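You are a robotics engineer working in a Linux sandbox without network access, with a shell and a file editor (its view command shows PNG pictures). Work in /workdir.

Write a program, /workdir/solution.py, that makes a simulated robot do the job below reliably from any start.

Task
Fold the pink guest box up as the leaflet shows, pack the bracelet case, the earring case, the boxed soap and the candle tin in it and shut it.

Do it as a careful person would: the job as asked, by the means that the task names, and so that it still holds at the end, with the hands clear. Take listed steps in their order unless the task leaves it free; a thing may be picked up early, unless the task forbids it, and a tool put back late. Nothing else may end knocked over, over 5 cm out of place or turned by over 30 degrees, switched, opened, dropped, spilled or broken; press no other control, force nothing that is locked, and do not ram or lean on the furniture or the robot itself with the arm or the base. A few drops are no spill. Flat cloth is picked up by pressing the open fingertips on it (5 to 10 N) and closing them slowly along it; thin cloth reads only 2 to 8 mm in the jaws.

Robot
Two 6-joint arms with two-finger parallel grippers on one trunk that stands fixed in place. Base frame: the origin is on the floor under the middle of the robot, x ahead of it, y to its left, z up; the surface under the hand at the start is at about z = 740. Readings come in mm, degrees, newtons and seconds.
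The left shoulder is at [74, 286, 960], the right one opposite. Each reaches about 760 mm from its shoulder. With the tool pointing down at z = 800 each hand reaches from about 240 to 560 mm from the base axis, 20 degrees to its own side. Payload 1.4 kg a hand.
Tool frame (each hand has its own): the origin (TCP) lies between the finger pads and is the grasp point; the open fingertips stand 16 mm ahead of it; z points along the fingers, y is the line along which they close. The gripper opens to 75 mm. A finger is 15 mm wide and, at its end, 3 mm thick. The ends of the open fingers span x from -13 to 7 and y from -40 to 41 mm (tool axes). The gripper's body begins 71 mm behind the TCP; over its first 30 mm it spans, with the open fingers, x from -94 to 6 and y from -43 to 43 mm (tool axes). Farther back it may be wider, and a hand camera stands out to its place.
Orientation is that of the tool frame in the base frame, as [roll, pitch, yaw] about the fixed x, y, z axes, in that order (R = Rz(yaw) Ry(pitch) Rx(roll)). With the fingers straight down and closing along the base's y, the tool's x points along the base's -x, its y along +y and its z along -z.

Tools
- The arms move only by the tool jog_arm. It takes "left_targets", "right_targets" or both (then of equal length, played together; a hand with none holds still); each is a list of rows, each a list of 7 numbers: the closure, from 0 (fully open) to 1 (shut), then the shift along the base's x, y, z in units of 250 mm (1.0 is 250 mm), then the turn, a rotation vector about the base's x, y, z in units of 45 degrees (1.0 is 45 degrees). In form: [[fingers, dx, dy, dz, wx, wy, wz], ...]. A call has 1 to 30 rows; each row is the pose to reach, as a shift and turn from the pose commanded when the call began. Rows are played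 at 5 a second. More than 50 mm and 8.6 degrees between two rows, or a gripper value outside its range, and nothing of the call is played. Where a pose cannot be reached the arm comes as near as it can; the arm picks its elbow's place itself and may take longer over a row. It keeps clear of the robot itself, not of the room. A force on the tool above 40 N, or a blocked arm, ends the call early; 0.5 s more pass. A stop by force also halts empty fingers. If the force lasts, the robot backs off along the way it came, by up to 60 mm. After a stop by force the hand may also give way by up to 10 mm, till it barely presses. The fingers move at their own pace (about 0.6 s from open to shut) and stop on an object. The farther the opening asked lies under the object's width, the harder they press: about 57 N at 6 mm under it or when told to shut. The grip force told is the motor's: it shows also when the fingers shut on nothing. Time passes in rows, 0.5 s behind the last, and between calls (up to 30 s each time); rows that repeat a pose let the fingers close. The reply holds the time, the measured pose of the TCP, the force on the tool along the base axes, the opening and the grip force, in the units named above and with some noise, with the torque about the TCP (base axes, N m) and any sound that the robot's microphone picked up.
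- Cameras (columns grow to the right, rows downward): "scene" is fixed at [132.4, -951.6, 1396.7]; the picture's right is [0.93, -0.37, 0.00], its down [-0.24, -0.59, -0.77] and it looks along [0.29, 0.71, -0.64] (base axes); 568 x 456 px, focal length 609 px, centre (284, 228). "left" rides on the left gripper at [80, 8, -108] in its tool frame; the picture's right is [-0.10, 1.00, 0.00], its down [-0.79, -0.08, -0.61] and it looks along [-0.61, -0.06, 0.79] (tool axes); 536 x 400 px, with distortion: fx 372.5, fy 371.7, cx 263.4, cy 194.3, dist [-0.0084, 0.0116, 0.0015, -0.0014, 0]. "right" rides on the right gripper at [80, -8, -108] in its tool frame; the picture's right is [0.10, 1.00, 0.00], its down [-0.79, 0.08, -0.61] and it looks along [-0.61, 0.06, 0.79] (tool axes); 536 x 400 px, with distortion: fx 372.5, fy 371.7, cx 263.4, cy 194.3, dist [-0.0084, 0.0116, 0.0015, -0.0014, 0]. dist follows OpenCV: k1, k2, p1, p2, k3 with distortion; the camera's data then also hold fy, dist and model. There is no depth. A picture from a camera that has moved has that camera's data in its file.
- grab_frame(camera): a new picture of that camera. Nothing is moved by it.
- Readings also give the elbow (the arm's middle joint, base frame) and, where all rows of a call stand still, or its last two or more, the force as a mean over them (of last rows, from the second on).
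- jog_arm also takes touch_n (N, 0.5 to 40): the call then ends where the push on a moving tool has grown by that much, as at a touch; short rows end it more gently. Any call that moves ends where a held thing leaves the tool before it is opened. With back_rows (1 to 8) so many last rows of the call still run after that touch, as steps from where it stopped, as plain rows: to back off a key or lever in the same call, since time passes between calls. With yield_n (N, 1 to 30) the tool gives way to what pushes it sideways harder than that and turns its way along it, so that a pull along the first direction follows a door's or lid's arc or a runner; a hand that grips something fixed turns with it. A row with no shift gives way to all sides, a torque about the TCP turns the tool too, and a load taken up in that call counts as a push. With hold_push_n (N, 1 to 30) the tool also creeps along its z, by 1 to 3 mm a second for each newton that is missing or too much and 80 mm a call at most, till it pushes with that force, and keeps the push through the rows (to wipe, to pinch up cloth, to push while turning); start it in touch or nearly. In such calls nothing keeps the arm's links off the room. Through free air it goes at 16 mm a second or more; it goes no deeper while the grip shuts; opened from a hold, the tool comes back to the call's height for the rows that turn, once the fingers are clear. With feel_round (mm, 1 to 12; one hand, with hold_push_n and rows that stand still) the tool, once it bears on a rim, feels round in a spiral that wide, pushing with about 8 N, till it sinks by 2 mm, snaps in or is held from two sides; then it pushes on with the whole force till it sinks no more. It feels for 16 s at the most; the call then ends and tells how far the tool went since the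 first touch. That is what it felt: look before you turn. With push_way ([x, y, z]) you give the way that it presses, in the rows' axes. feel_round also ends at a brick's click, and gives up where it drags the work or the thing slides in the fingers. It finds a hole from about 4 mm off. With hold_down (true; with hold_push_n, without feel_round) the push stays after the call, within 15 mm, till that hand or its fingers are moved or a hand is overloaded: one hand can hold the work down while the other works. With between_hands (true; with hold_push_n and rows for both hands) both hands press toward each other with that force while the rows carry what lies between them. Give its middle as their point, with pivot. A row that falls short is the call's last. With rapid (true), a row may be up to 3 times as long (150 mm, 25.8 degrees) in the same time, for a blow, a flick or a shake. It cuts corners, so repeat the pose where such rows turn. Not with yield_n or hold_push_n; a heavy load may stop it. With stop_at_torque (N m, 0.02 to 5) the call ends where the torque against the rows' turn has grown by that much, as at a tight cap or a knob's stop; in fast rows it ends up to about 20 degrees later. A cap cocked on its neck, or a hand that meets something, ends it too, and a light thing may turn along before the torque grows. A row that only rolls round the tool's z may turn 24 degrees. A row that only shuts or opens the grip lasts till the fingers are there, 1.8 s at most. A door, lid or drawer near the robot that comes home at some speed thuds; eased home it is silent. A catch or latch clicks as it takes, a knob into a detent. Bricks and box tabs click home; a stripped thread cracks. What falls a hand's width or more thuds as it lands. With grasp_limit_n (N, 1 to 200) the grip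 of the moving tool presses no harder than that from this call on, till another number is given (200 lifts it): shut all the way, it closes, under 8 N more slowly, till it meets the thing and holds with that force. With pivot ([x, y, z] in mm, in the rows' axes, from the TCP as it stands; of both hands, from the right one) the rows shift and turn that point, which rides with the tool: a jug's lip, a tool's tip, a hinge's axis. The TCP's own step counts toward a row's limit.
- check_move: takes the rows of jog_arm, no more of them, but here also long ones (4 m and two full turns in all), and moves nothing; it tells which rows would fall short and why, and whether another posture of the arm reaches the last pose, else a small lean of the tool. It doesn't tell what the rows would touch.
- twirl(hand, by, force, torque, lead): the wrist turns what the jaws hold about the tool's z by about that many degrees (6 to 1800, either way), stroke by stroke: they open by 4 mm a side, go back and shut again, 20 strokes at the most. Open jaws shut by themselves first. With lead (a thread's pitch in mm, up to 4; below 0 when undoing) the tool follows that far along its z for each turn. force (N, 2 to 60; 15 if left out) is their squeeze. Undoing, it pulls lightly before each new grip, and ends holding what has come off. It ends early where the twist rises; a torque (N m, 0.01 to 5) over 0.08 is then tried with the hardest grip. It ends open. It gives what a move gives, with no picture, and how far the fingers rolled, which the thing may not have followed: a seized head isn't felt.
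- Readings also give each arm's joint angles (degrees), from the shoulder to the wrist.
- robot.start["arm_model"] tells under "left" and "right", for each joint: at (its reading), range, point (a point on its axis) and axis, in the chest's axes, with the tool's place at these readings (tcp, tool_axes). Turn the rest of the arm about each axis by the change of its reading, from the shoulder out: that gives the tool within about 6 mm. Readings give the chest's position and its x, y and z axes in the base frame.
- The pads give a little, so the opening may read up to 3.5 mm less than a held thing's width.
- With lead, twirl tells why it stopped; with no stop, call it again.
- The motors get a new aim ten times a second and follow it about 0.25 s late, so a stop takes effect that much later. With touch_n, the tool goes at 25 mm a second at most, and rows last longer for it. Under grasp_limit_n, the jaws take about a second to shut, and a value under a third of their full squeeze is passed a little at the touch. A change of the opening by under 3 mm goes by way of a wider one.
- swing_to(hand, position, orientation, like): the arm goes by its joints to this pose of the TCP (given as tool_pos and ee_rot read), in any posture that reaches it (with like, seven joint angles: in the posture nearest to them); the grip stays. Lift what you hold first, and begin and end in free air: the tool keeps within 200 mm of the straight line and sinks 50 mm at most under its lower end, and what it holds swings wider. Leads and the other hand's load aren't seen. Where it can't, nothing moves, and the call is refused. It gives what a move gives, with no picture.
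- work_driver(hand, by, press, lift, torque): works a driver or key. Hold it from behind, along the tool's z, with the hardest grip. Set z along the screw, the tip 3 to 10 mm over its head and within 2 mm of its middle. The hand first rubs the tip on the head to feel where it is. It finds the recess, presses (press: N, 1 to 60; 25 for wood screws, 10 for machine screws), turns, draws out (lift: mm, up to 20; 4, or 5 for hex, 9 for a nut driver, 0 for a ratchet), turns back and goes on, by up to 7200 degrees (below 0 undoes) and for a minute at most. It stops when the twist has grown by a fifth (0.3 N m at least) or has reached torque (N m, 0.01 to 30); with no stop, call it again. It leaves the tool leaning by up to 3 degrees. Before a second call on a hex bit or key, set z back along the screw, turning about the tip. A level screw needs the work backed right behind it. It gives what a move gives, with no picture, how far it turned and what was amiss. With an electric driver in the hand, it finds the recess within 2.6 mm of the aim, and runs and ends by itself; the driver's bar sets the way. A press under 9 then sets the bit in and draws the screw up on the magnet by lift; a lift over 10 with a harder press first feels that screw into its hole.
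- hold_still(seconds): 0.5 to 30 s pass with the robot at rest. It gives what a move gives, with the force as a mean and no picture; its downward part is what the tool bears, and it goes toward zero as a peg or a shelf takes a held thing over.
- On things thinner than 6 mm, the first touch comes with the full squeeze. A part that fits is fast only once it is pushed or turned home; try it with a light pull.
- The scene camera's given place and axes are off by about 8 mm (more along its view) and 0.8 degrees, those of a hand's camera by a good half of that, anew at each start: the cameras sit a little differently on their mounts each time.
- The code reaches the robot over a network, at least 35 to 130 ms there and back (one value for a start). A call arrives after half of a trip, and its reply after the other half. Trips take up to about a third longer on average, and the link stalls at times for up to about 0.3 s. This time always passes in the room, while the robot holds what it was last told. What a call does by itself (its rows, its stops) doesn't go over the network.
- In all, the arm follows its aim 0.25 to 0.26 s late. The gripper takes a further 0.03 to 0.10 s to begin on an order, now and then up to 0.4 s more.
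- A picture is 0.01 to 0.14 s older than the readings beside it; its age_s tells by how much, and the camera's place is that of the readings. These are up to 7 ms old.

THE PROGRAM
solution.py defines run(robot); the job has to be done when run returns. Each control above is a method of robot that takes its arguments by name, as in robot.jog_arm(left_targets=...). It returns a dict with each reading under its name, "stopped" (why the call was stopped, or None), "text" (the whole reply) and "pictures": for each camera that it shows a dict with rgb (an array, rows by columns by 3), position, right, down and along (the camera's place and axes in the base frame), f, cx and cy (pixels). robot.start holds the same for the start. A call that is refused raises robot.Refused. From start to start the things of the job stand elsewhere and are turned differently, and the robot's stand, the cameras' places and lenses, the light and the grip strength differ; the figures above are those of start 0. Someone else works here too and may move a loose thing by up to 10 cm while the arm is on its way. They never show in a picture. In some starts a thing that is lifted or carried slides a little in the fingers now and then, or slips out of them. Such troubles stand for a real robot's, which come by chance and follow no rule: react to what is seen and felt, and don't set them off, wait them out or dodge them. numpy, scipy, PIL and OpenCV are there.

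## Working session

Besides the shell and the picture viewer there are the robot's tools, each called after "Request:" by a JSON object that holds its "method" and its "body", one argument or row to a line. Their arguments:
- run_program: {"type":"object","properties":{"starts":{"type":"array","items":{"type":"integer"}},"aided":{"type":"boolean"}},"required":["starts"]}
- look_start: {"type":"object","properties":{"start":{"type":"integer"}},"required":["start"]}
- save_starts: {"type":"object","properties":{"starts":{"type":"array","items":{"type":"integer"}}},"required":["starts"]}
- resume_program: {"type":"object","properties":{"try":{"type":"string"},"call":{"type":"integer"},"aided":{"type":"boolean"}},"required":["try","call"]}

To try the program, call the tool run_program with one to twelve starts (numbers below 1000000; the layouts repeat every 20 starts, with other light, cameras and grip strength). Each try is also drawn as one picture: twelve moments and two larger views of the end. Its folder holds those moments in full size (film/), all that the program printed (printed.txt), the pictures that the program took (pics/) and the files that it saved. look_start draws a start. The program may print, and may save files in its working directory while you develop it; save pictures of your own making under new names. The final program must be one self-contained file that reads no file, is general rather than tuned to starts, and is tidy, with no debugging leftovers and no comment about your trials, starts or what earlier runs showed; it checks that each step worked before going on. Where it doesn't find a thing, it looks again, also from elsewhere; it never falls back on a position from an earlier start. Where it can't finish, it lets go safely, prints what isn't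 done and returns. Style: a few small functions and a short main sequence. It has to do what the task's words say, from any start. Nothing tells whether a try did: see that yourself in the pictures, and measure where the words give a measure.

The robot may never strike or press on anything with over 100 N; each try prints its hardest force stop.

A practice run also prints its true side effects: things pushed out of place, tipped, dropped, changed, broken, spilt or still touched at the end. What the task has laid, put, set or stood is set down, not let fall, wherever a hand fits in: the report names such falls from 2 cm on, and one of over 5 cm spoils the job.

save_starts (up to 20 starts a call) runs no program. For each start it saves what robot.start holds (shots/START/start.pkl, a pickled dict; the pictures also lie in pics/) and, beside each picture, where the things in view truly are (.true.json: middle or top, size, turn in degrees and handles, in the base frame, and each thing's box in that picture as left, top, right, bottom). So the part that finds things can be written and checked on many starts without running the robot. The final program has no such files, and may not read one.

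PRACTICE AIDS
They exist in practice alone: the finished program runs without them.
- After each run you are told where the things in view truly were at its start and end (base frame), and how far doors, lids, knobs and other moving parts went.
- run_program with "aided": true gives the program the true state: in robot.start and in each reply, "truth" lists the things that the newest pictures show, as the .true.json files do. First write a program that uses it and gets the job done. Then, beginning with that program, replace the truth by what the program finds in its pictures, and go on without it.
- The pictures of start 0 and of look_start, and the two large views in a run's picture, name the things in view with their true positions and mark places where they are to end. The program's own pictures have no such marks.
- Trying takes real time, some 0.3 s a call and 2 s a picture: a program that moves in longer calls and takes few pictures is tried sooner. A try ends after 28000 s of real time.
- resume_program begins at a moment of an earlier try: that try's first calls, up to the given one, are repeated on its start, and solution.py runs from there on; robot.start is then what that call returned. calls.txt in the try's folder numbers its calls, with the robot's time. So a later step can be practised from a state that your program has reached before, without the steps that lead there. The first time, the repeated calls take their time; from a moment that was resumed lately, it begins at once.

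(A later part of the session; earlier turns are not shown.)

```bash
cd /workdir; ls; wc -l p/*.py; diff -rq p w/p_066; cat p/b_arm.py
```

```text
p
pics
runs
shots
solution.py
start0
w
  208 p/a_geom.py
  420 p/b_arm.py
  456 p/c_see.py
  143 p/c_see2.py
  177 p/d_pack.py
  457 p/e_fold.py
  115 p/f_main.py
 1976 total
# ---------------------------------------------------------------- the arms

LOWEST, HIGHEST = vec(-148, -88, 2, -88, 2, -118), vec(173, 118, 175, 88, 178, 118)
STIFFNESS = vec(1.35, 1.35, 1.35, .2, .2, .2)  # N m per degree
LASH = vec(.155, .03, .03, .07, .04, .04)  # how far a joint trails its reading
TIP = vec(0, 0, 15.5)
OPEN = 75.
BOARD = 752.  # about how high the blank lies
# Errors of an arm's readings: base shift and turn, joint offsets, camera shift and turn, sag per N m.
USUAL_ERRORS = np.r_[np.zeros(18), 0, .03, .03, .4, .65, 0]
ERROR_SPREAD = vec(25, 25, 8, 1.2, 1.2, 4, .5, 2, 2, 3, 3, 3, 5, 5, 5, .45, .45, .45, .001, .05, .1, .3, .2, .001)
# Balls that cover an arm: link, centre, radius, and 1 for a pair on the fingers, 2 for a fixed pair.
BALLS = [(6, 5, 4, 13, 1, 1), (6, -5, 17, -13, 1, 1), (6, 2, 21, -45, 6, 1), (6, -24, 14, -34, 1, 1),
         (6, -69, 15, -47, 4, 1), (6, -23, 21, -67, 3, 1), (6, 1, 32, -76, 4, 2), (6, -83, 35, -83, 5, 2),
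         (6, -40, 37, -86, 5, 2), (6, -42, 0, -135, 24, 0), (6, -45, 0, -152, 30, 0), (6, 90, 0, -118, 8, 0),
         (6, 35, 0, -111, 8, 0), (4, -60, 0, 0, 35, 0), (4, 0, 0, -5, 32, 0), (3, 8, 0, 8, 43, 0),
         (2, 0, 0, 0, 45, 0)] + [(2, -60, 0, z, 34, 0) for z in (50, 100, 150, 200)]
BALLS = np.array([(link, x, y * s, z, r, s * (pair == 1)) for link, x, y, z, r, pair in BALLS
                  for s in ((1, -1) if pair else (1,))], float)
RADII = BALLS[:, 4]
TRUNK = np.array(list(product(np.linspace(-60, 163, 8), range(-420, 421, 30), (784, 864))))
BASKET = np.array(list(product((180, 205, 240), range(-740, -390, 12), (68,))))  # beyond the right end of the board
WALL = 598.  # beyond its left end

# What a hand is to do: the place midway between its fingertips, its orientation and opening, the force
# that it exerts and where along the closing line, and in how many rows it gets there (0: by the distance).
Aim = namedtuple('Aim', 'p R width force lever rows', defaults=(OPEN, NONE, 0., 0))


class Arm:
    """Kinematics of one arm, with the errors of its readings as calibrated."""

    def __init__(self, name):
        self.name, self.sign = name, 1. if name == 'right' else -1.
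        s = self.sign
        self.axes = np.array([Z * s, Y, Y, Y, X * s, Z * s])
        self.pivots = np.array([[60, 0, 960], [80, 0, 960], [80, 0, 1224], [20, 0, 1469], [20, 0, 1543],
                                [20, 0, 1578], [64, 0, 1709.3]]) - Y * 300 * s
        self.mount = vec(80, -8 * s, -108), turn(-Z * 5.57 * s) @ turn(-Y * 37.58) @ turn(Z * 90)
        self.base = np.eye(3), BOARD * Z
        self.errors = USUAL_ERRORS
        self.travel, self.cast = np.zeros(6), NONE
        self.q = self.aim = self.card = None

    def links(self, q):
        """Orientation and origin of each link, the tool last, in the base frame."""
        R, t, Rs, ts = np.eye(3), NONE, [], []
        for axis, pivot, angle in zip(self.axes, self.pivots, q - vec(0, 0, 0, 0, 90, 0)):
            ts.append(R @ pivot + t)
            R = R @ turn(axis * angle)
            t = ts[-1] - R @ pivot
            Rs.append(R)
        return np.array(Rs + [R]), np.array(ts + [R @ self.pivots[6] + t])

    def pose(self, q):
        Rs, ts = self.links(q)
        return ts[6], Rs[6]

    def angles(self, p, R):
        """Joint angles for a pose of the TCP in the base frame, and the reach that is left."""
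        x, y, z = p - R @ vec(44, 0, 166.3) - self.pivots[0]
        M = turn(-Z * atan2(y, x)) @ R
        pitch = atan2(M[0, 2], M[2, 2]) % 360
        r, z = np.hypot(x, y) - 20 - 74 * sin(pitch), z - 74 * cos(pitch)
        elbow = np.degrees(np.arccos(np.clip((r * r + z * z - 264 ** 2 - 252.24 ** 2) / (2 * 264 * 252.24), -1, 1)))
        shoulder = atan2(r, z) - atan2(252.24 * sin(elbow), 264 + 252.24 * cos(elbow))
        q = vec(self.sign * atan2(y, x), shoulder, elbow + 13.76, pitch - shoulder - elbow - 13.76,
                90 - self.sign * np.degrees(np.arcsin(np.clip(M[1, 2], -1, 1))), self.sign * atan2(M[1, 0], M[1, 1]))
        return q, 512 - np.hypot(r, z)

    def torques(self, q, loads):
        """Joint torques of forces, given as (last joint that bears it, place, force)."""
        Rs, ts = self.links(q)
        axes, torques = np.einsum('kij,kj->ki', Rs[:6], self.axes), np.zeros(6)
        for last, place, force in loads(Rs, ts):
            torques[:last + 1] += (np.cross(force, axes) * (place - ts[:6])).sum(1)[:last + 1] / 1000
        return torques

    def weight(self, q):
        return self.torques(q, lambda Rs, ts: [
            (1, (ts[1] + ts[2]) / 2, -12.75 * Z), (2, (ts[2] + ts[3]) / 2, -9.81 * Z), (3, ts[3], -3.92 * Z),
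            (4, ts[4], -3.92 * Z), (5, ts[6] + Rs[6] @ vec(-44, 0, -100), -7.85 * Z)])

    def to_world(self, errors=None):
        e = self.errors if errors is None else errors
        R = turn(e[3:6]) @ self.base[0].T
        return R, e[:3] - R @ self.base[1]

    def tool(self, q, travel=0., errors=None, weight=None):
        """Where the tool truly is in the world at these readings."""
        e = self.errors if errors is None else errors
        p, R = self.pose(q + e[6:12] + e[18:] * (self.weight(q) if weight is None else weight) - LASH * travel)
        B, t = self.to_world(e)
        return B @ p + t, B @ R

    def camera(self, q, travel, errors=None, weight=None):
        e = self.errors if errors is None else errors
        p, R = self.tool(q, travel, e, weight)
        return p + R @ (self.mount[0] + e[12:15]), R @ turn(e[15:18]) @ self.mount[1]

    def solve(self, aim):
        """True joint angles at an aim, those to command for it, and the room left to the arm's limits."""
        B, t = self.to_world()
        true, reach = self.angles(B.T @ (aim.p - aim.R @ TIP - t), B.T @ aim.R)
        q = true - self.errors[6:12]
        q = q - self.errors[18:] * self.weight(q)
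        if aim.force.any():
            point = TIP + Y * aim.lever
            q = q + self.torques(true, lambda Rs, ts: [(5, ts[6] + Rs[6] @ point, B.T @ aim.force)]) / STIFFNESS
        return true, q, min(3 * reach, 3 * min((q - LOWEST).min(), (HIGHEST - q).min(), q[2] - 22))

    def balls(self, q, width):
        Rs, ts = self.links(q)
        link = BALLS[:, 0].astype(int)
        return np.einsum('kij,kj->ki', Rs[link], BALLS[:, 1:4] + BALLS[:, 5:] * Y * width / 2) + ts[link]

    def room(self, pairs):
        """How far the balls of the arm, as it lies and as commanded, are from the robot, the leaflet, the table and the wall."""
        B, t = self.to_world()
        trunk = np.hypot(np.maximum(pairs[..., 0] - 155, 0), np.maximum(abs(pairs[..., 2] - 823) - 39, 0))
        shoulder = np.hypot(pairs[..., 0] - 70, pairs[..., 1] + 300 * self.sign)
        x, y, z = np.moveaxis(pairs[..., 0, :, :] @ B.T + t, -1, 0)
        leaflet = np.maximum((235 - x) * cos(20) + z * sin(20), y - 170)
        return min((trunk - RADII).min() - 12, (shoulder - RADII)[..., BALLS[:, 0] == 6].min() - 85,
                   (leaflet - RADII).min() - 8, (z - RADII)[..., BALLS[:, 5] == 0].min() - 8, (WALL - y - RADII).min())

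    def survey(self, aims, things=None):
        """The room that the arm has by itself through these aims, and its balls as it lies and as commanded."""
        room, balls = 99., []
        for aim in aims:
            true, q, slack = self.solve(aim)
            if slack < 0:
                return slack - 100, None
            pair = np.array([self.balls(true, aim.width), self.balls(q, aim.width)])
            room = min(room, slack + 5, self.room(pair))
            if things is not None:
                room = min(room, hand_gap(aim, things) + 5)
            balls.append(pair)
        return room, np.array(balls)


def hand_gap(aim, points):
    """Least distance from the fingers, the gripper's body and the camera to some points."""
    x, y, z = ((points - aim.p) @ aim.R + TIP).T
    up, out = 15.5 - z, abs(y) - aim.width / 2
    finger = np.max([-up, x - 7, (-x - 6 - .93 * up) * .73, -out, out - np.maximum(2 + .16 * up, .37 * up - 1.2),
                     up - 87], 0)
    body = np.max([z + 71, -z - 230, x - 6, -94 - x, abs(y) - 45], 0)
    camera = np.max([z + 88, -z - 145, x - 105, -x, abs(y) - 32], 0)
    return min(finger.min(), body.min(), camera.min())


def arm_gap(a, b):
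    """Least distance between two arms, each given by its balls at several aims."""
    gaps = np.linalg.norm(a[:, None, :, :, None] - b[None, :, :, None], axis=-1) - RADII[:, None] - RADII
    return gaps.min() - 14


def between(a, b, t):
    return Aim(a.p + (b.p - a.p) * t, turn(turn_of(b.R @ a.R.T) * t) @ a.R, a.width + (b.width - a.width) * t,
               a.force + (b.force - a.force) * t, a.lever + (b.lever - a.lever) * t)


def raised(aim, height):
    return aim._replace(p=vec(*aim.p[:2], max(aim.p[2], height)), force=NONE, rows=0)


class Robot:
    """Moves the two arms by aims in the world frame."""

    def __init__(self, link):
        self.link, self.reading = link, link.start
        self.left, self.right = Arm('left'), Arm('right')
        self.box = Box()
        self.items = things_to_pack()
        self.clicks, self.holder, self.dice = 0, None, np.random.default_rng(1)
        self.in_work = []  # the creases that a mishap would leave in doubt
        for arm in (self.left, self.right):
            self.settle(arm)

    def other(self, arm):
        return self.left if arm is self.right else self.right

    def nearer(self, place):
        """The arm on whose side a place lies."""
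        return self.left if place[1] > self.box.at[1] - 30 else self.right

    def width(self, arm):
        return self.reading[arm.name + '_width']

    def joints(self, arm):
        R = Rotation.from_euler('xyz', self.reading[arm.name + '_ee_rot'], degrees=True).as_matrix()
        return arm.angles(vec(*self.reading[arm.name + '_tool_pos']), R)[0]

    def now(self, arm):
        p, R = arm.tool(self.joints(arm), arm.travel)
        return Aim(p + R @ TIP, R, min(OPEN, self.width(arm)))

    def settle(self, arm):
        """Takes the measured pose as the commanded one."""
        arm.q, arm.aim = self.joints(arm), self.now(arm)

    def heed(self, reading):
        """Takes a reply in, and raises HeldUp if the robot was stopped."""
        self.reading = reading
        self.clicks += reading['text'].count('click')
        if reading['stopped']:
            for arm in (self.left, self.right):
                self.settle(arm)
            raise HeldUp(reading['stopped'])

    def play(self, arm, rows, **options):
        """Plays rows of (joint angles, opening), cut to the length that the robot takes."""
        steps, q, longest = [], arm.q, 2.8 if options.get('rapid') else 1
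        for goal, width in rows:
            for n in count(1):
                way = [q + (goal - q) * k / n for k in range(n + 1)]
                poses = [arm.pose(q) for q in way]
                if all(max(norm(p1 - p0) / 44, norm(turn_of(R1 @ R0.T)) / 8.1) < longest
                       for (p0, R0), (p1, R1) in zip(poses, poses[1:])):
                    break
            steps += [(q, width) for q in way[1:]]
            q = goal
        for first in range(0, len(steps), 30):
            (p0, R0), targets = arm.pose(arm.q), []
            for q, width in steps[first:first + 30]:
                p, R = arm.pose(q)
                targets.append([float(np.clip(1 - width / OPEN, 0, 1)), *((p - p0) / 250).tolist(),
                                *(turn_of(R @ R0.T) / 45).tolist()])
                arm.travel, arm.q = np.clip(arm.travel + (q - arm.q) / .4, -1, 1), q
            self.heed(self.link.jog_arm(**{arm.name + '_targets': targets}, **options))
            short = re.search(r'out of reach\D*(\d+)', self.reading['text'])
            if short:
                arm.q, arm.aim = steps[:first + int(short[1])][-1][0], self.now(arm)
                raise HeldUp(f'the {arm.name} arm fell short')

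    def trace(self, arm, start, aims, pace=14):
        """Rows along straight lines through the aims."""
        rows, least = [], min(-8, arm.solve(start)[2] - 5)
        for aim in aims:
            n = aim.rows or int(max(norm(aim.p - start.p) / pace, norm(turn_of(aim.R @ start.R.T)) / 7.5,
                                    norm(aim.force - start.force) / 6) + 1)
            for k in range(1, n + 1):
                step = between(start, aim, k / n)
                _, q, slack = arm.solve(step)
                if slack < least:
                    raise NoRoom(f'the {arm.name} arm does not reach')
                rows.append((q, step.width))
            start = aim
        return rows

    def move(self, arm, *aims, pace=14, **options):
        rows = self.trace(arm, arm.aim, aims, pace)
        arm.aim = aims[-1]._replace(rows=0)
        self.play(arm, rows, **options)

    def shut(self, arm, force, *aims):
        """Shuts the jaws with a limited force, moving through the aims or else at rest."""
        rows = self.trace(arm, arm.aim, aims or [arm.aim._replace(rows=3)])
        arm.aim = (aims[-1] if aims else arm.aim)._replace(width=0., rows=0)
        self.play(arm, [(q, 0.) for q, _ in rows], grasp_limit_n=force)
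        for _ in range(5):
            if self.reading[arm.name + '_finger_force'] < .6 * min(force, 40):
                note('   closing', round(self.width(arm)), self.reading[arm.name + '_finger_force'])
                self.wait(.5)

    def swing(self, arm, aim):
        """Goes to an aim in free air by an absolute command, so that the commanded pose is known exactly."""
        q = arm.solve(aim)[1]
        p, R = arm.pose(q)
        try:
            self.heed(self.link.swing_to(hand=arm.name, position=p.tolist(), like=np.insert(q, 2, 0).tolist(),
                                         orientation=Rotation.from_matrix(R).as_euler('xyz', degrees=True).tolist()))
        except self.link.Refused:
            raise HeldUp(f'the {arm.name} arm could not swing') from None
        arm.q, arm.aim = q, aim._replace(width=arm.aim.width, rows=0)

    def home_in(self, arm):
        """Shifts the command until the hand stands at its aim; gives the shift."""
        aim, shift = arm.aim, NONE
        for _ in range(3):
            miss = (aim.p - self.now(arm).p) * (1, 1, 0)
            if norm(miss) < 1.2:
                break
            shift = shift + miss
            self.move(arm, aim._replace(p=aim.p + shift, rows=2))
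        note('   home', shift, aim.p - self.now(arm).p)
        return shift

    def wait(self, seconds):
        self.heed(self.link.hold_still(seconds=seconds))

    def free(self):
        """Lets go of the box, lifts both hands clear and makes their commanded poses known again."""
        for arm in sorted((self.left, self.right), key=lambda arm: norm(arm.aim.force)):
            width = 0. if arm is self.holder else min(OPEN, self.width(arm) + 14)
            for _ in range(3):
                loose = arm.aim._replace(width=width, force=NONE, rows=4)
                with suppress(Failed):
                    self.move(arm, loose, self.highest(arm, loose, self.clearance(loose.p, loose.p)))
                    self.swing(arm, arm.aim)
                    break
                with suppress(Failed):
                    self.swing(arm, self.now(arm)._replace(p=self.now(arm).p + vec(10, 0, 10)))

    def lying(self, arm):
        """The balls of an arm as it stands."""
        return np.array([[arm.balls(arm.solve(arm.aim)[0], arm.aim.width), arm.balls(arm.q, arm.aim.width)]])

    def gap(self, arm, aim):
        """How far an arm would be from the other one at an aim."""
        return arm_gap(np.array([[arm.balls(arm.solve(aim)[1], aim.width)]]), self.lying(self.other(arm)))

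    def in_world(self, arm):
        """The balls of an arm in the world."""
        B, t = arm.to_world()
        return self.lying(arm)[0, 0] @ B.T + t

    def fly(self, arm, aim, over=None):
        """Up, across by the joints and down to the aim; round the other arm if that is in the way."""
        if arm.solve(aim)[2] < -8:
            raise NoRoom(f'the {arm.name} arm does not reach')
        over = self.clearance(arm.aim.p, aim.p) if over is None else over
        start, end = self.highest(arm, arm.aim, over), self.highest(arm, aim, over)
        if start.p[2] > arm.aim.p[2] + 25 and self.gap(arm, start) < min(22, self.gap(arm, raised(arm.aim, 0)) - 3):
            note('   aside', arm.name, start.p)
            start = self.highest(arm, arm.aim._replace(p=arm.aim.p - Y * 40 * arm.sign), over)
        best = None
        for ahead, aside in ((0, 0), (40, 0), (0, 60), (40, 60), (0, 120), (80, 0)):
            detour = [a._replace(p=a.p + vec(ahead, -aside * arm.sign, 0)) for a in (start, end) if ahead or aside]
            _, qs, slacks = zip(*map(arm.solve, [start, *detour, end]))
            way = np.array([[arm.balls(a + (b - a) * t, max(aim.width, arm.aim.width))] * 2
                            for a, b in zip(qs, qs[1:]) for t in np.linspace(0, 1, 9)])
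            room = min(arm_gap(way, self.lying(self.other(arm))), arm.room(way), *slacks[1:-1])
            if best is None or room > best[0] + 3:
                best = room, qs
            if room > 0:
                break
        loose = [arm.aim._replace(force=NONE)] if arm.aim.force.any() else []
        rows = self.trace(arm, arm.aim, loose + [start], 28) if start.p[2] > arm.aim.p[2] + 1 or loose else []
        rows += [(q, aim.width) for q in best[1][1:]]
        if end.p[2] > aim.p[2] + 1:
            rows += rows[-1:] + self.trace(arm, end, [aim._replace(rows=0)], 22)
        arm.aim = aim._replace(rows=0)
        try:
            self.play(arm, rows)
        except HeldUp:
            if self.reading['stopped']:
                raise
            self.swing(arm, end)
            self.move(arm, aim._replace(rows=0))

    def clearance(self, a, b):
        """The height at which a hand passes over all that lies between two places."""
        points = self.things()
        near = np.linalg.norm(points[:, None, :2] - np.linspace(a, b, 9)[:, :2], axis=2).min(1) < 110
        return points[near, 2].max(initial=30) + 36

    @staticmethod
    def highest(arm, aim, height):
        """The aim raised to a height, or as near to it as the arm reaches."""
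        while arm.solve(raised(aim, height))[2] < 0 and height > aim.p[2]:
            height -= 8
        return raised(aim, height)

    def in_base(self, arm):
        """Where the box is for an arm."""
        handy = vec(380, -60 * arm.sign, 800)
        return handy + (self.box.at - arm.tool(arm.angles(handy, down())[0])[0]) @ arm.to_world()[0]

    def rest(self, arm, aside=250):
        """The aim at which a hand waits beside the box."""
        (B, t), (x, y, _) = arm.to_world(), self.in_base(arm)
        place = B @ vec(np.clip(x - 60, 290, 380), y - aside * arm.sign, 0) + t
        return Aim(vec(place[0], min(place[1], WALL - 75), max(130, self.things()[:, 2].max() + 35)), B @ down(), arm.aim.width)

    def park(self, arm):
        rests = [self.rest(arm, aside) for aside in (250, 330, 420)]
        rest = next((rest for rest in rests if self.gap(arm, rest) > 20 and arm.solve(rest)[2] > 0), rests[0])
        if norm(rest.p - arm.aim.p) > 30 or norm(turn_of(rest.R @ arm.aim.R.T)) > 10:
            self.fly(arm, rest)

    def park_both(self, first):
        for arm in (first, self.other(first)):
            self.park(arm)

    def things(self, box=True, but=None):
        """Points that a hand has to keep off."""
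        rims = self.box.rims()
        return np.vstack([BASKET, rims[(rims[:, 2] > 22) & box]] + [item.rim() for item in self.items if item is not but])

    def choose(self, plans, things=None, holds=None, least=-8, enough=18):
        """Of plans, given as (arm, aims), the one that leaves most room; with holds, also the other hand's aim.

        Without holds, the other hand steps aside if it has to."""
        best, others, near = (-np.inf, None, None, None), {}, self.things()
        for rank, (arm, aims) in enumerate(plans):
            if best[0] > enough - .01 * rank:
                break
            other = self.other(arm)
            samples = aims[::len(aims) // 9 + 1] + [aims[-1], max(aims, key=lambda aim: norm(aim.force))] * (len(aims) > 8)
            room, balls = arm.survey(samples, things)
            if arm not in others and room > -50:
                ways = holds(other) if holds else [self.rest(other, d) for d in (250, 330, 420) if not other.aim.force.any()]
                others[arm] = [(99., self.lying(other), None)] * (not holds) + [(*other.survey([a], near), a) for a in ways]
            for place, (own, other_balls, hold) in enumerate(others.get(arm, ())):
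                cost = .01 * (rank + place) + 3 * (place > 0 and not holds)
                if min(room, own, enough) - cost > max(best[0], -50):
                    score = min(room, own, arm_gap(balls, other_balls), enough) - cost
                    if score > best[0]:
                        best = score, arm, aims, hold
        room, arm, aims, hold = best
        roomy(arm, room, enough)
        if room < least:
            raise NoRoom('the hands have no room')
        if hold and not holds:
            self.fly(self.other(arm), hold)
        return arm, aims, hold
```

```bash
cd /workdir; cat p/c_see.py
```

```text
# ---------------------------------------------------------------- pictures

def fit(misses, prior, spread, start=None, rounds=3):
    """Robust least squares with a prior; the misses come in units of their noise.  Gives values and covariance."""
    x = prior if start is None else start
    for _ in range(rounds):
        r = misses(x)
        J = np.array([misses(x + step) - r for step in np.diag(spread) / 1000]).T * 1000
        trust = 1 / (1 + (r / max(2, 2.5 * np.median(abs(r)))) ** 2)
        covariance = np.linalg.inv(J.T @ (J * trust[:, None]) + np.eye(len(x)))
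        x = x - spread * (covariance @ (J.T @ (trust * r) + (x - prior) / spread))
    return x, covariance * np.outer(spread, spread)


def camera_pose(picture):
    u, _, v = np.linalg.svd(np.array([picture[axis] for axis in ('right', 'down', 'along')], float).T)
    return vec(*picture['position']), u @ v


def hand_hulls(width):
    """Corners of the two fingers and of the gripper's body in the tool frame, with a margin."""
    fingers = [[(x, s * (width / 2 + y), z) for xs, ys, z in (((-8, 9), (-3, 5), 18), ((-90, 9), (-3, 34), -71))
                for x in xs for y in ys] for s in (1, -1)]
    return [np.array(hull, float) for hull in fingers + [list(product((-94, 6), (-90, 90), (-66, -100)))]]


class View:
    """A picture and the pose of its camera in the world."""

    def __init__(self, picture, p, R, cast=NONE):
        self.p, self.R, self.picture = p, R, picture
        self.rgb = cv2.GaussianBlur(picture['rgb'].astype(np.float32), (0, 0), .8)
        red, green, blue = (np.log(self.rgb + 10) - np.float32(cast)).transpose(2, 0, 1)
        self.tone = np.dstack([green, red - green, blue - green])
        washed_out = np.clip((self.rgb[..., 0] - 246) / 7, 0, 1) * np.clip((self.rgb[..., 1] - 190) / 30, 0, 2)
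        self.pink = (red - green + np.minimum(blue - green, 0)) * (1 + washed_out)
        self.votes = np.clip((self.pink - .17) * 12, -1, 1)
        self.free = np.ones(red.shape, np.float32)

    def project(self, points, p=None, R=None):
        x, y, z = ((points - (self.p if p is None else p)) @ (self.R if R is None else R)).T
        x, y, picture = x / np.maximum(z, 5), y / np.maximum(z, 5), self.picture
        k1, k2, p1, p2 = picture.get('dist', [0] * 4)[:4]
        r = np.minimum(x * x + y * y, 2)
        k = 1 + k1 * r + k2 * r * r + 2 * (p1 * y + p2 * x)
        return np.array([picture['f'] * (x * k + p2 * r) + picture['cx'],
                         picture.get('fy', picture['f']) * (y * k + p1 * r) + picture['cy']]).T

    def hide(self, hull):
        hull = hull[(hull - self.p) @ self.R[:, 2] > 15]
        if len(hull):
            cv2.fillConvexPoly(self.free, cv2.convexHull(self.project(hull).astype(np.int32)), 0)

    def read(self, image, pixels):
        """Values at some pixels; NaN where nothing is seen."""
        grid = pixels.reshape(len(pixels), -1, 2).astype(np.float32)
        values, free = (cv2.remap(layer, grid, None, cv2.INTER_LINEAR) for layer in (image, self.free))
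        values[free < .99] = np.nan
        return values.reshape(pixels.shape[:-1] + image.shape[2:])

    def cells(self, pixels):
        """The rows and columns of some pixels, and whether something is seen there."""
        inside = np.clip(pixels + .5, 0, vec(*self.free.shape[::-1]) - 1)
        column, row = inside.astype(int).transpose(2, 0, 1)
        return row, column, (inside == pixels + .5).all(2) * self.free[row, column]

    @cached_property
    def lines(self):
        """How near each pixel is to a sharp edge, for three tolerances and twelve directions."""
        gx, gy = (cv2.Sobel(self.tone * np.float32((1, 2, 2)), -1, 1 - k, k) / 8 for k in (0, 1))
        a, b = (cv2.GaussianBlur(part.sum(2), (0, 0), 1) for part in (gx * gx - gy * gy, 2 * gx * gy))
        angle, steep = np.arctan2(b, a) / 2, np.hypot(a, b) ** .5
        rows, columns = np.indices(steep.shape, np.float32)
        near, far = ([cv2.remap(steep, columns + d * np.cos(angle), rows + d * np.sin(angle), cv2.INTER_LINEAR)
                      for d in (-reach, reach)] for reach in (1, 4))
        sharp = np.maximum(steep - .8 * np.minimum(*far), 0) * (steep >= np.maximum(*near))
        sharp = np.uint8(255 * sharp ** 2 / (sharp ** 2 + .009 ** 2))
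        ways = [sharp * (abs(np.sin(angle - np.pi * k / 12)) > .93) for k in range(12)]
        return {size: np.array([cv2.GaussianBlur(cv2.dilate(way, np.ones((size, size))), (0, 0), size / 3) for way in ways])
                for size in (3, 7, 13)}

    def across(self, points, alongs, outs):
        """Pixels of points on edges, and the directions in the picture along and across these edges."""
        pixels = self.project(points)
        along = self.project(points + alongs) - pixels
        along /= np.linalg.norm(along, axis=1, keepdims=True) + 1e-9
        normal = along[:, ::-1] * (1, -1)
        return pixels, along, normal * np.sign(((self.project(points + outs) - pixels) * normal).sum(1, keepdims=True))

    def drops(self, edges, reach):
        """How steeply the pink ends at steps across each edge."""
        pixels, along, normal = self.across(*edges)
        steps = np.arange(-reach - 3, reach + 3.1, .5)
        line = pixels[:, None] + normal[:, None] * (steps[:, None] + .55)
        pink = sum(self.read(self.pink, line + along[:, None] * shift) for shift in (-2, 0, 2)) / 3
        return pixels, normal, steps[5:-5], -ndimage.gaussian_filter1d(pink, 1.6, order=1, truncate=3)[:, 5:-5] / .03

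    def find_edges(self, edges, reach):
        """Which edges are seen within reach of where they are expected, their pixels and their normals."""
        pixels, normal, steps, drop = self.drops(edges, reach)
        peak = np.nan_to_num(np.minimum(drop, 1 + drop / 5) * np.exp(-(steps / reach / 1.3) ** 2))[:, 1:-1].argmax(1) + 1
        before, top, after = (drop[np.arange(len(peak)), peak + k] for k in (-1, 0, 1))
        offset = steps[peak] + np.clip((before - after) / np.minimum(before + after - 2 * top, -1e-6) / 4, -1.5, 1.5)
        found = (top > .6) & np.isfinite(offset)
        return found, (pixels + normal * offset[:, None])[found], normal[found]


# ---------------------------------------------------------------- seeing the box

def blank_map():
    """The number of the panel at each mm of the flat blank, counted from 1."""
    numbers = np.zeros((800, 800), np.uint8)
    for number, (_, _, _, outline) in enumerate(PANELS.values(), 1):
        cv2.fillPoly(numbers, [np.round(outline[:, 1::-1] + 400).astype(np.int32)], number)
    return numbers


def blank_edges():
    """Points along the outlines of the flat panels: panel, place, directions along and out, is it cut, is it a slot's."""
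    rows = []
    for number, outline in [*enumerate(panel[3] for panel in PANELS.values()), *((0, slot) for slot in SLOTS)]:
        for a, b in zip(outline, np.roll(outline, -1, 0)):
            along = (b - a) / norm(b - a)
            for point in np.linspace(a + 3 * along, b - 3 * along, int(norm(b - a) / 5) * (norm(b - a) > 9)):
                x, y, _ = np.round(point + 2.4 * np.cross(along, Z) + 400).astype(int)
                rows.append((number, point, along, np.cross(along, Z), BLANK[x, y] == 0, len(outline) == 2))
    return [np.array(column) for column in zip(*rows)]


SLOTS = [np.array([(30 * s, 85.7, 0), (65 * s, 85.7, 0)]) for s in (1, -1)]
BLANK = blank_map()
EDGES = blank_edges()


def depth(Rs, ts, eye, points):
    """Where the sight lines to some points first meet a panel, as shares of their lengths."""
    start = np.einsum('kij,ki->kj', Rs, eye - ts)[:, None]
    ways = (points - eye) @ Rs
    shares = (-CARD / 2 - start[..., 2]) / (ways[..., 2] + 1e-9)
    x, y = np.clip(start[..., :2] + ways[..., :2] * shares[..., None] + 400.5, 0, 799).astype(int).transpose(2, 0, 1)
    return np.where((BLANK[x, y] == np.arange(1, len(Rs) + 1)[:, None]) & (shares > 0), shares, np.inf).min(0)


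def stacked(box):
    return [np.array(column) for column in zip(*list(box.frames().values())[1:])]


def carried(frames, panel, flat):
    """Where some points of the flat panels have come to."""
    return np.einsum('kij,kj->ki', frames[0][panel], flat) + frames[1][panel]


def box_edges(box, eye, names=PANELS):
    """The edges where pink ends as seen from a place: their panels and flat places, and how they lie in the world.

    The directions across them are shorter where more card lies behind, and an edge is hard to see."""
    Rs, ts = stacked(box)
    rolled = box.bend['ridge'] > 80
    wanted = np.array([name in names and not (rolled and ('front ear' in name or name == 'inner')) for name in PANELS])
    panel, flat, along, out, cut, slot = (column[wanted[EDGES[0]] & ~(EDGES[5] & rolled)] for column in EDGES)
    over = ((eye - ts) * Rs[:, :, 2]).sum(1)[panel] + CARD / 2
    flat = flat - np.outer(over < 0, Z) * CARD - 1.7 * slot[:, None] * out
    point, along, out, back = (np.einsum('kij,kj->ki', Rs[panel], v) for v in (flat, along, out, np.outer(-np.sign(over), Z)))
    point = point + ts[panel]
    far = np.linalg.norm(point - eye, axis=1)
    shown = (depth(Rs, ts, eye, point) > 1 - 2.5 / far) & (cut | (abs(over) > .13 * far))
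    beside = np.cross(along, point - eye)
    beside *= np.sign((beside * (out + .2 * back)).sum(1, keepdims=True)) / np.linalg.norm(beside, axis=1, keepdims=True)
    bare = np.isinf(depth(Rs, ts, eye, point + 2.4 * beside)) & np.isinf(depth(Rs, ts, eye, point + 7 * beside))
    keep = shown & (bare | slot | cut & ((out * (eye - point)).sum(1) > .4 * far))
    return panel[keep], flat[keep], (point[keep], along[keep], (beside * np.where(bare, 1, .3)[:, None])[keep])


def search_blank(views, near, reach, turns):
    """Slides and turns the flat blank to where it best covers the pink in the pictures."""
    steps = np.arange(-reach - 400, reach + 400, 4.)
    grid = np.stack([*np.meshgrid(steps, steps, indexing='ij'), np.zeros((len(steps),) * 2)], -1) + near
    votes = sum(np.nan_to_num(view.read(view.votes, view.project(grid))) for view in views)
    best = (-np.inf,)
    for yaw in turns:
        shape = ndimage.rotate(BLANK[::4, ::4] > 0, yaw, reshape=False, order=0)
        pattern = 2. * shape - ndimage.binary_dilation(shape, iterations=9)
        scores = cv2.matchTemplate(votes.astype(np.float32), pattern.astype(np.float32), cv2.TM_CCORR)
        best = max(best, (scores.max() / shape.sum(), yaw, np.unravel_index(scores.argmax(), scores.shape)))
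    return best[0], near + vec(*best[2], 0) * 4 - (X + Y) * reach, best[1]


def place_camera(view, box, reaches):
    """Corrects a camera's pose by the edges of the flat blank; gives its covariance, or None if they do not fit."""
    p, R, x = view.p, view.R, np.zeros(6)
    for reach in reaches:
        edges = box_edges(box, view.p)[2]
        found, pixels, normals = view.find_edges(edges, reach)
        if found.sum() < 50:
            return None

        def misses(x):
            return ((view.project(edges[0][found], p + x[:3], turn(x[3:]) @ R) - pixels) * normals).sum(1) / max(.3, reach / 16)

        x, covariance = fit(misses, np.zeros(6), vec(30, 30, 30, 4, 4, 4), x)
        view.p, view.R = p + x[:3], turn(x[3:]) @ R
    expected = np.isfinite(view.read(view.pink, view.project(edges[0]))).sum()
    note(*('   camera', x, expected, (abs(misses(x)) < 4).sum(), np.median(abs(misses(x))).round(2)) * int((abs(misses(x)) < 4).sum() < .66 * expected))
    return covariance * 12 if (abs(misses(x)) < 4).sum() > .6 * expected else None


def take(robot, arm):
    """A picture of a hand's camera, with what the hands hide left out."""
    picture = robot.link.grab_frame(camera=arm.name)['pictures'][arm.name]
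    p, R = camera_pose(picture)
    R = R @ arm.mount[1].T
    q = arm.angles(p - R @ arm.mount[0], R)[0]
    view = View(picture, *arm.camera(q, arm.travel), arm.cast)
    view.q, view.card = q, arm.card
    p, R = arm.tool(q, arm.travel)
    for hulls in zip(hand_hulls(robot.width(arm)), hand_hulls(robot.width(arm) if arm is robot.holder else arm.aim.width)):
        view.hide(np.vstack(hulls) @ R.T + p)
    B, t = arm.to_world()
    view.hide(TRUNK @ B.T + t)
    for centre, radius in zip(robot.in_world(robot.other(arm)), RADII + 14):
        view.hide(centre + radius * np.array([(cos(a), sin(a), 0) for a in range(0, 360, 45)]) @ view.R.T)
    record(robot, arm, view)
    return view


def viewpoint(arm, target, yaw, tilt, toward, distance):
    """The aim at which a hand's camera has a target in the middle of its free view."""
    R = down(yaw, tilt, toward)
    return Aim(target - R @ (arm.mount[0] + vec(-sin(25), 0, cos(25)) * distance - TIP), R, 0.)


def in_sight(arm, aim, target):
    """Whether the trunk leaves the view from an aim to a target and its surroundings free."""
    B, t = arm.to_world()
    eye, target = (aim.p + aim.R @ (arm.mount[0] - TIP) - t) @ B, (target - t) @ B
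    return np.interp(TRUNK[-1, 2], (target[2], eye[2]), (target[0], eye[0])) > TRUNK[-1, 0] + 45


def find_blank(robot):
    """Makes the flat blank the world frame."""
    for arm in (robot.left, robot.right):
        arm.base, arm.errors = (np.eye(3), BOARD * Z), USUAL_ERRORS
        arm.aim = robot.now(arm)
    arms = sorted((robot.left, robot.right), key=lambda arm: -arm.sign * arm.aim.p[1])
    for ahead, aside in ((300, 190), (360, 110), (280, 330)):
        for arm in arms:
            robot.fly(arm, Aim(vec(ahead, -aside * arm.sign, 215), down(15 * arm.sign), 0.), 0)
            robot.swing(arm, arm.aim)
        views = [take(robot, arm) for arm in arms]
        picture = robot.link.grab_frame(camera='scene')['pictures']['scene']
        p, R = camera_pose(picture)
        views.append(View(picture, p - BOARD * Z, R))
        views[-1].free[views[-1].rgb.max(2) < 105] = 0
        score, at, yaw = search_blank(views, vec(400, 0, 0), 400, np.arange(-40, 41, 2.))
        note('blank', score, at, yaw)
        if score > .5:
            for arm in arms:
                arm.base = turn(Z * yaw), at + BOARD * Z
                arm.aim = robot.now(arm)
            return
    raise Failed('the blank was not found')


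def varied_views(robot, arm):
    """Pictures of the flat blank, each from another posture of the arm."""
    dice = robot.dice
    for yaw in np.linspace(-95, 95, 12) * arm.sign:
        for _ in range(300):
            target = vec(dice.uniform(-110, 110), dice.uniform(-150, 150) - 60 - 70 * arm.sign, 0)
            aim = viewpoint(arm, target, yaw + dice.uniform(-30, 30), *dice.uniform((0, 0, 250), (38, 360, 360)))
            room, balls = arm.survey([aim])
            if aim.p[2] > 75 and room > 20 and in_sight(arm, aim, target) and arm_gap(balls, robot.lying(robot.other(arm))) > 30:
                try:
                    robot.fly(arm, aim, 0)
                except HeldUp:
                    robot.free()
                    continue
                yield take(robot, arm)
                break


def calibrate(robot, arm):
    """Finds the errors of an arm's readings from pictures of the flat blank."""
    sights, tints = [], []

    def misses(errors):
        poses = [arm.camera(q, travel, errors, weight) for q, travel, weight, *_ in sights]
        return np.concatenate([scale @ np.r_[p - at, turn_of(R @ axes.T)] for (p, R), (*_, at, axes, scale) in zip(poses, sights)])

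    for view in varied_views(robot, arm):
        if len(sights) < 3:
            _, at, yaw = search_blank([view], NONE, 80, np.arange(-8, 9, 2.))
            view.p, view.R = turn(-Z * yaw) @ (view.p - at), turn(-Z * yaw) @ view.R
        covariance = place_camera(view, robot.box, (30, 30, 20, 12, 8, 5, 3, 3))
        if covariance is not None:
            scale = np.linalg.cholesky(np.linalg.inv(covariance + np.diag([.35 ** 2] * 3 + [.09 ** 2] * 3))).T
            sights.append((view.q, arm.travel, arm.weight(view.q), view.p, view.R, scale))
            tints.append(view.tone[view.votes * view.free > .9][::20, 1:])
            arm.errors, _ = fit(misses, USUAL_ERRORS, ERROR_SPREAD, arm.errors, 4)
            arm.aim = robot.now(arm)
    if len(sights) < 6:
        raise Failed(f'the {arm.name} camera does not see the blank well')
    note(arm.name, len(sights), np.array2string(arm.errors, precision=2), np.sqrt((misses(arm.errors).reshape(-1, 6) ** 2).mean(1)))
    arm.card = np.median(np.vstack(tints), 0)


def look(robot, arm, target, yaw, distance=310):
    """Takes a picture of a target from about this yaw and distance."""
    leans = [(0, 0)] + list(product((15, 30), (0, 90 * arm.sign, 180))) + [(45, 0)]
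    aims = [viewpoint(arm, target, yaw + more, *lean, distance - less)
            for less, more, lean in product((0, 40, 80), (0, -25, 25, -50, 50), leans)]
    aims.sort(key=lambda aim: not in_sight(arm, aim, target))
    _, (aim,), _ = robot.choose([(arm, [aim]) for aim in aims if aim.p[2] > 60], robot.things(), enough=12)
    robot.fly(arm, aim)
    return take(robot, arm)


def balance_colours(robot, arm):
    """Finds how much of a camera's colour cast has to be taken out for the flat blank to look pink."""
    arm.cast = NONE
    view = look(robot, arm, vec(0, -60, 0), 0)
    pixels = view.project(np.array(list(product(range(-50, 51, 10), range(-250, 101, 10), [0.]))))
    tints = view.read(view.tone, pixels)[view.read(view.rgb, pixels).max(1) < 240, 1:]
    if len(tints) > 40:
        tint = np.median(tints, 0)
        arm.cast = np.insert(tint - np.clip(tint, (.27, 0), (.33, .06)), 1, 0)
    note('cast', arm.name, len(tints), arm.cast * 100)


def cover(view, box):
    """How well the box covers the pink in a picture, in pixels."""
    shape = np.zeros(view.pink.shape, np.uint8)
    for R, t, panel in zip(*stacked(box), PANELS.values()):
        corners = view.project((panel[3] - Z * CARD / 2) @ R.T + t)
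        cv2.fillPoly(shape, [np.round(corners * 8).astype(np.int32)], 1, shift=3)
    return float((view.votes * view.free)[shape > 0].sum())


def edge_votes(view, box, names, reach=2):
    """For each edge point of some panels, whether the pink ends there: from -1 to 1, and 0 if it is not in sight."""
    edges = box_edges(box, view.p, names)[2]
    return np.nan_to_num(np.clip(view.drops(edges, reach)[3].max(1) - .8, -.6, 1)) if len(edges[0]) else np.zeros(0)


def bend_range(name):
    return -70 if 'ear' in name else -2, 96 if name in ('front', 'back', 'lid') else 125


def search_box(box, views, names, steps):
    """The state of the box that roughly fits some pictures, its place being sought in steps of these lengths."""
    def score(x, moving=()):
        trial = box.varied(x, names)
        return sum(cover(view, trial) / 30 + (edge_votes(view, trial, moving).sum() if moving else 0) for view in views)

    guess = x = box.state(names)
    for step in steps:
        for _ in range(8 * (step > 0)):
            ways = [x] + [x + np.r_[way, np.zeros(len(names))] * step * sign for sign in (1, -1)
                          for way in (X, Y, Z / 4, np.r_[box.way(-1, 0, 0)[:2], .25])]
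            x = max(ways, key=score)
            if x is ways[0]:
                break
        for k, name in enumerate(names, 3):
            last = step == steps[-1]
            bends = np.arange(*bend_range(name), 2.5 if last else 5)
            x = max((np.r_[x[:k], bend, x[k + 1:]] for bend in bends),
                    key=lambda x: score(x, family(name) * last) - abs(x[k] - guess[k]) / 6)
    return x


def refine_box(box, views, names, rough):
    """Fits the box and the named creases closely to the edges in some pictures."""
    x = prior = np.r_[rough, np.zeros(2 * len(views))]
    for reach in (8, 5, 3, 3):
        sights = []
        for view in views:
            panel, flat, edges = box_edges(box.varied(x, names), view.p)
            found, pixels, normals = view.find_edges(edges, reach)
            sights.append((view, panel[found], flat[found], pixels, normals))

        def misses(x):
            frames = stacked(box.varied(x, names))
            return np.concatenate([((view.project(carried(frames, panel, flat)) + shift - pixels) * normals).sum(1) / .7
                                   for (view, panel, flat, pixels, normals), shift
                                   in zip(sights, x[len(rough):].reshape(-1, 2))] + [[0]])

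        x, _ = fit(misses, prior, np.r_[8, 8, 3, [6] * len(names), [.7] * 2 * len(views)], x)
    return box.varied([*x[:3], *(np.clip(bend, *bend_range(name)) for bend, name in zip(x[3:], names))], names)


def agreement(box, views, names):
    """The share of some panels' edges that the pictures show where they should be."""
    votes = np.concatenate([edge_votes(view, box, names, 3) for view in views])
    return (votes > 0).sum() / ((votes != 0).sum() + len(names))


def fit_box(box, views, names):
    """Fits the box and the named creases to some pictures, from other guesses too if need be; also gives how well."""
    guesses, best = [(box, (0, 8, 3)), (box, (24, 8, 3))], (None, -1)
    if names:
        bends = (90, -30, -30) if box.bend[names[0]] < 50 else (15, 0, 0)
        guesses.append((box.varied((*box.state(()), *bends), family(names[0])), (8, 3)))
    for guess, steps in guesses:
        fitted = refine_box(guess, views, names, search_box(guess, views, names, steps))
        again = search_box(guess.varied(fitted.state(()), ()), views, names, (0,))
        if abs(again - fitted.state(names)).max() > 5:
            fitted = refine_box(guess, views, names, again)
        share, own = agreement(fitted, views, PANELS), agreement(fitted, views, names or PANELS)
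        tried(fitted, names, share, own)
        best = max(best, (fitted, share), key=lambda result: result[1])
        if share > .62 and own > .45:
            break
    return best


def outlooks(robot, arm, names):
    """Aims from which a camera could judge the box and the named creases, and the information that each would give."""
    box, dice, found = robot.box, robot.dice, []
    middle, balls = box.rims(names or ['floor']).mean(0), robot.in_world(robot.other(arm))
    nudged = [stacked(box.varied(box.state(names) + step, names)) for step in np.diag([1, 1, .4] + [1.5] * len(names))]
    for _ in range(400):
        target = (3 * middle + box.at) / 4 + dice.uniform(-80, 80, 3) * (1, 1, 0)
        aim = viewpoint(arm, target, *dice.uniform((-100, 0, 0, 250), (100, 35, 360, 350)))
        if len(found) < 70 and aim.p[2] > 75 and in_sight(arm, aim, target) and arm.solve(aim)[2] > 12:
            eye = aim.p + aim.R @ (arm.mount[0] - TIP)
            panel, flat, (points, _, beside) = box_edges(box, eye)
            x, y, z = ((points - eye) @ aim.R @ arm.mount[1]).T
            free = (abs(x) < .68 * z) & (y > -.49 * z) & (y < np.minimum(1.2 * abs(x) - .25 * z, .28 * z))
            rays = (points - eye) / np.linalg.norm(points - eye, axis=1, keepdims=True)
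            free &= (((balls - eye) ** 2).sum(1) - (rays @ (balls - eye).T) ** 2 > (RADII + 14) ** 2).all(1)
            J = np.array([((carried(frames, panel, flat) - points) * beside).sum(1) * free * 100 / z for frames in nudged])
            found.append((aim, J @ J.T))
    return found


def see(robot, arm, *names):
    """Looks where the box is and how the named creases are bent; from more sides while the pictures fit badly."""
    views, known, choices = [], np.eye(3 + len(names)) / 30, outlooks(robot, arm, names)
    while len(views) < 4 and choices:
        def doubt(choice):
            again = sum(norm(view.p - choice[0].p - choice[0].R @ (arm.mount[0] - TIP)) < 90 for view in views)
            return np.trace(np.linalg.inv(known + choice[1])) * (1 + again + norm(turn_of(choice[0].R @ arm.aim.R.T)) / 200)

        choices.sort(key=doubt)
        _, (aim,), _ = robot.choose([(arm, [aim]) for aim, _ in choices], robot.things(), enough=12)
        known = known + next(told for choice, told in choices if choice is aim)
        robot.fly(arm, aim)
        TAG[0] = f'see {len(views)} ' + ','.join(names)
        views.append(take(robot, arm))
        if len(views) > 1:
            box, share = fit_box(robot.box, views, names)
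            seen(robot, box, names, share, known)
            if share > .72 - .08 * len(views):
                robot.box.__dict__ = box.__dict__
                return
    raise Failed('the box does not look as expected')
```

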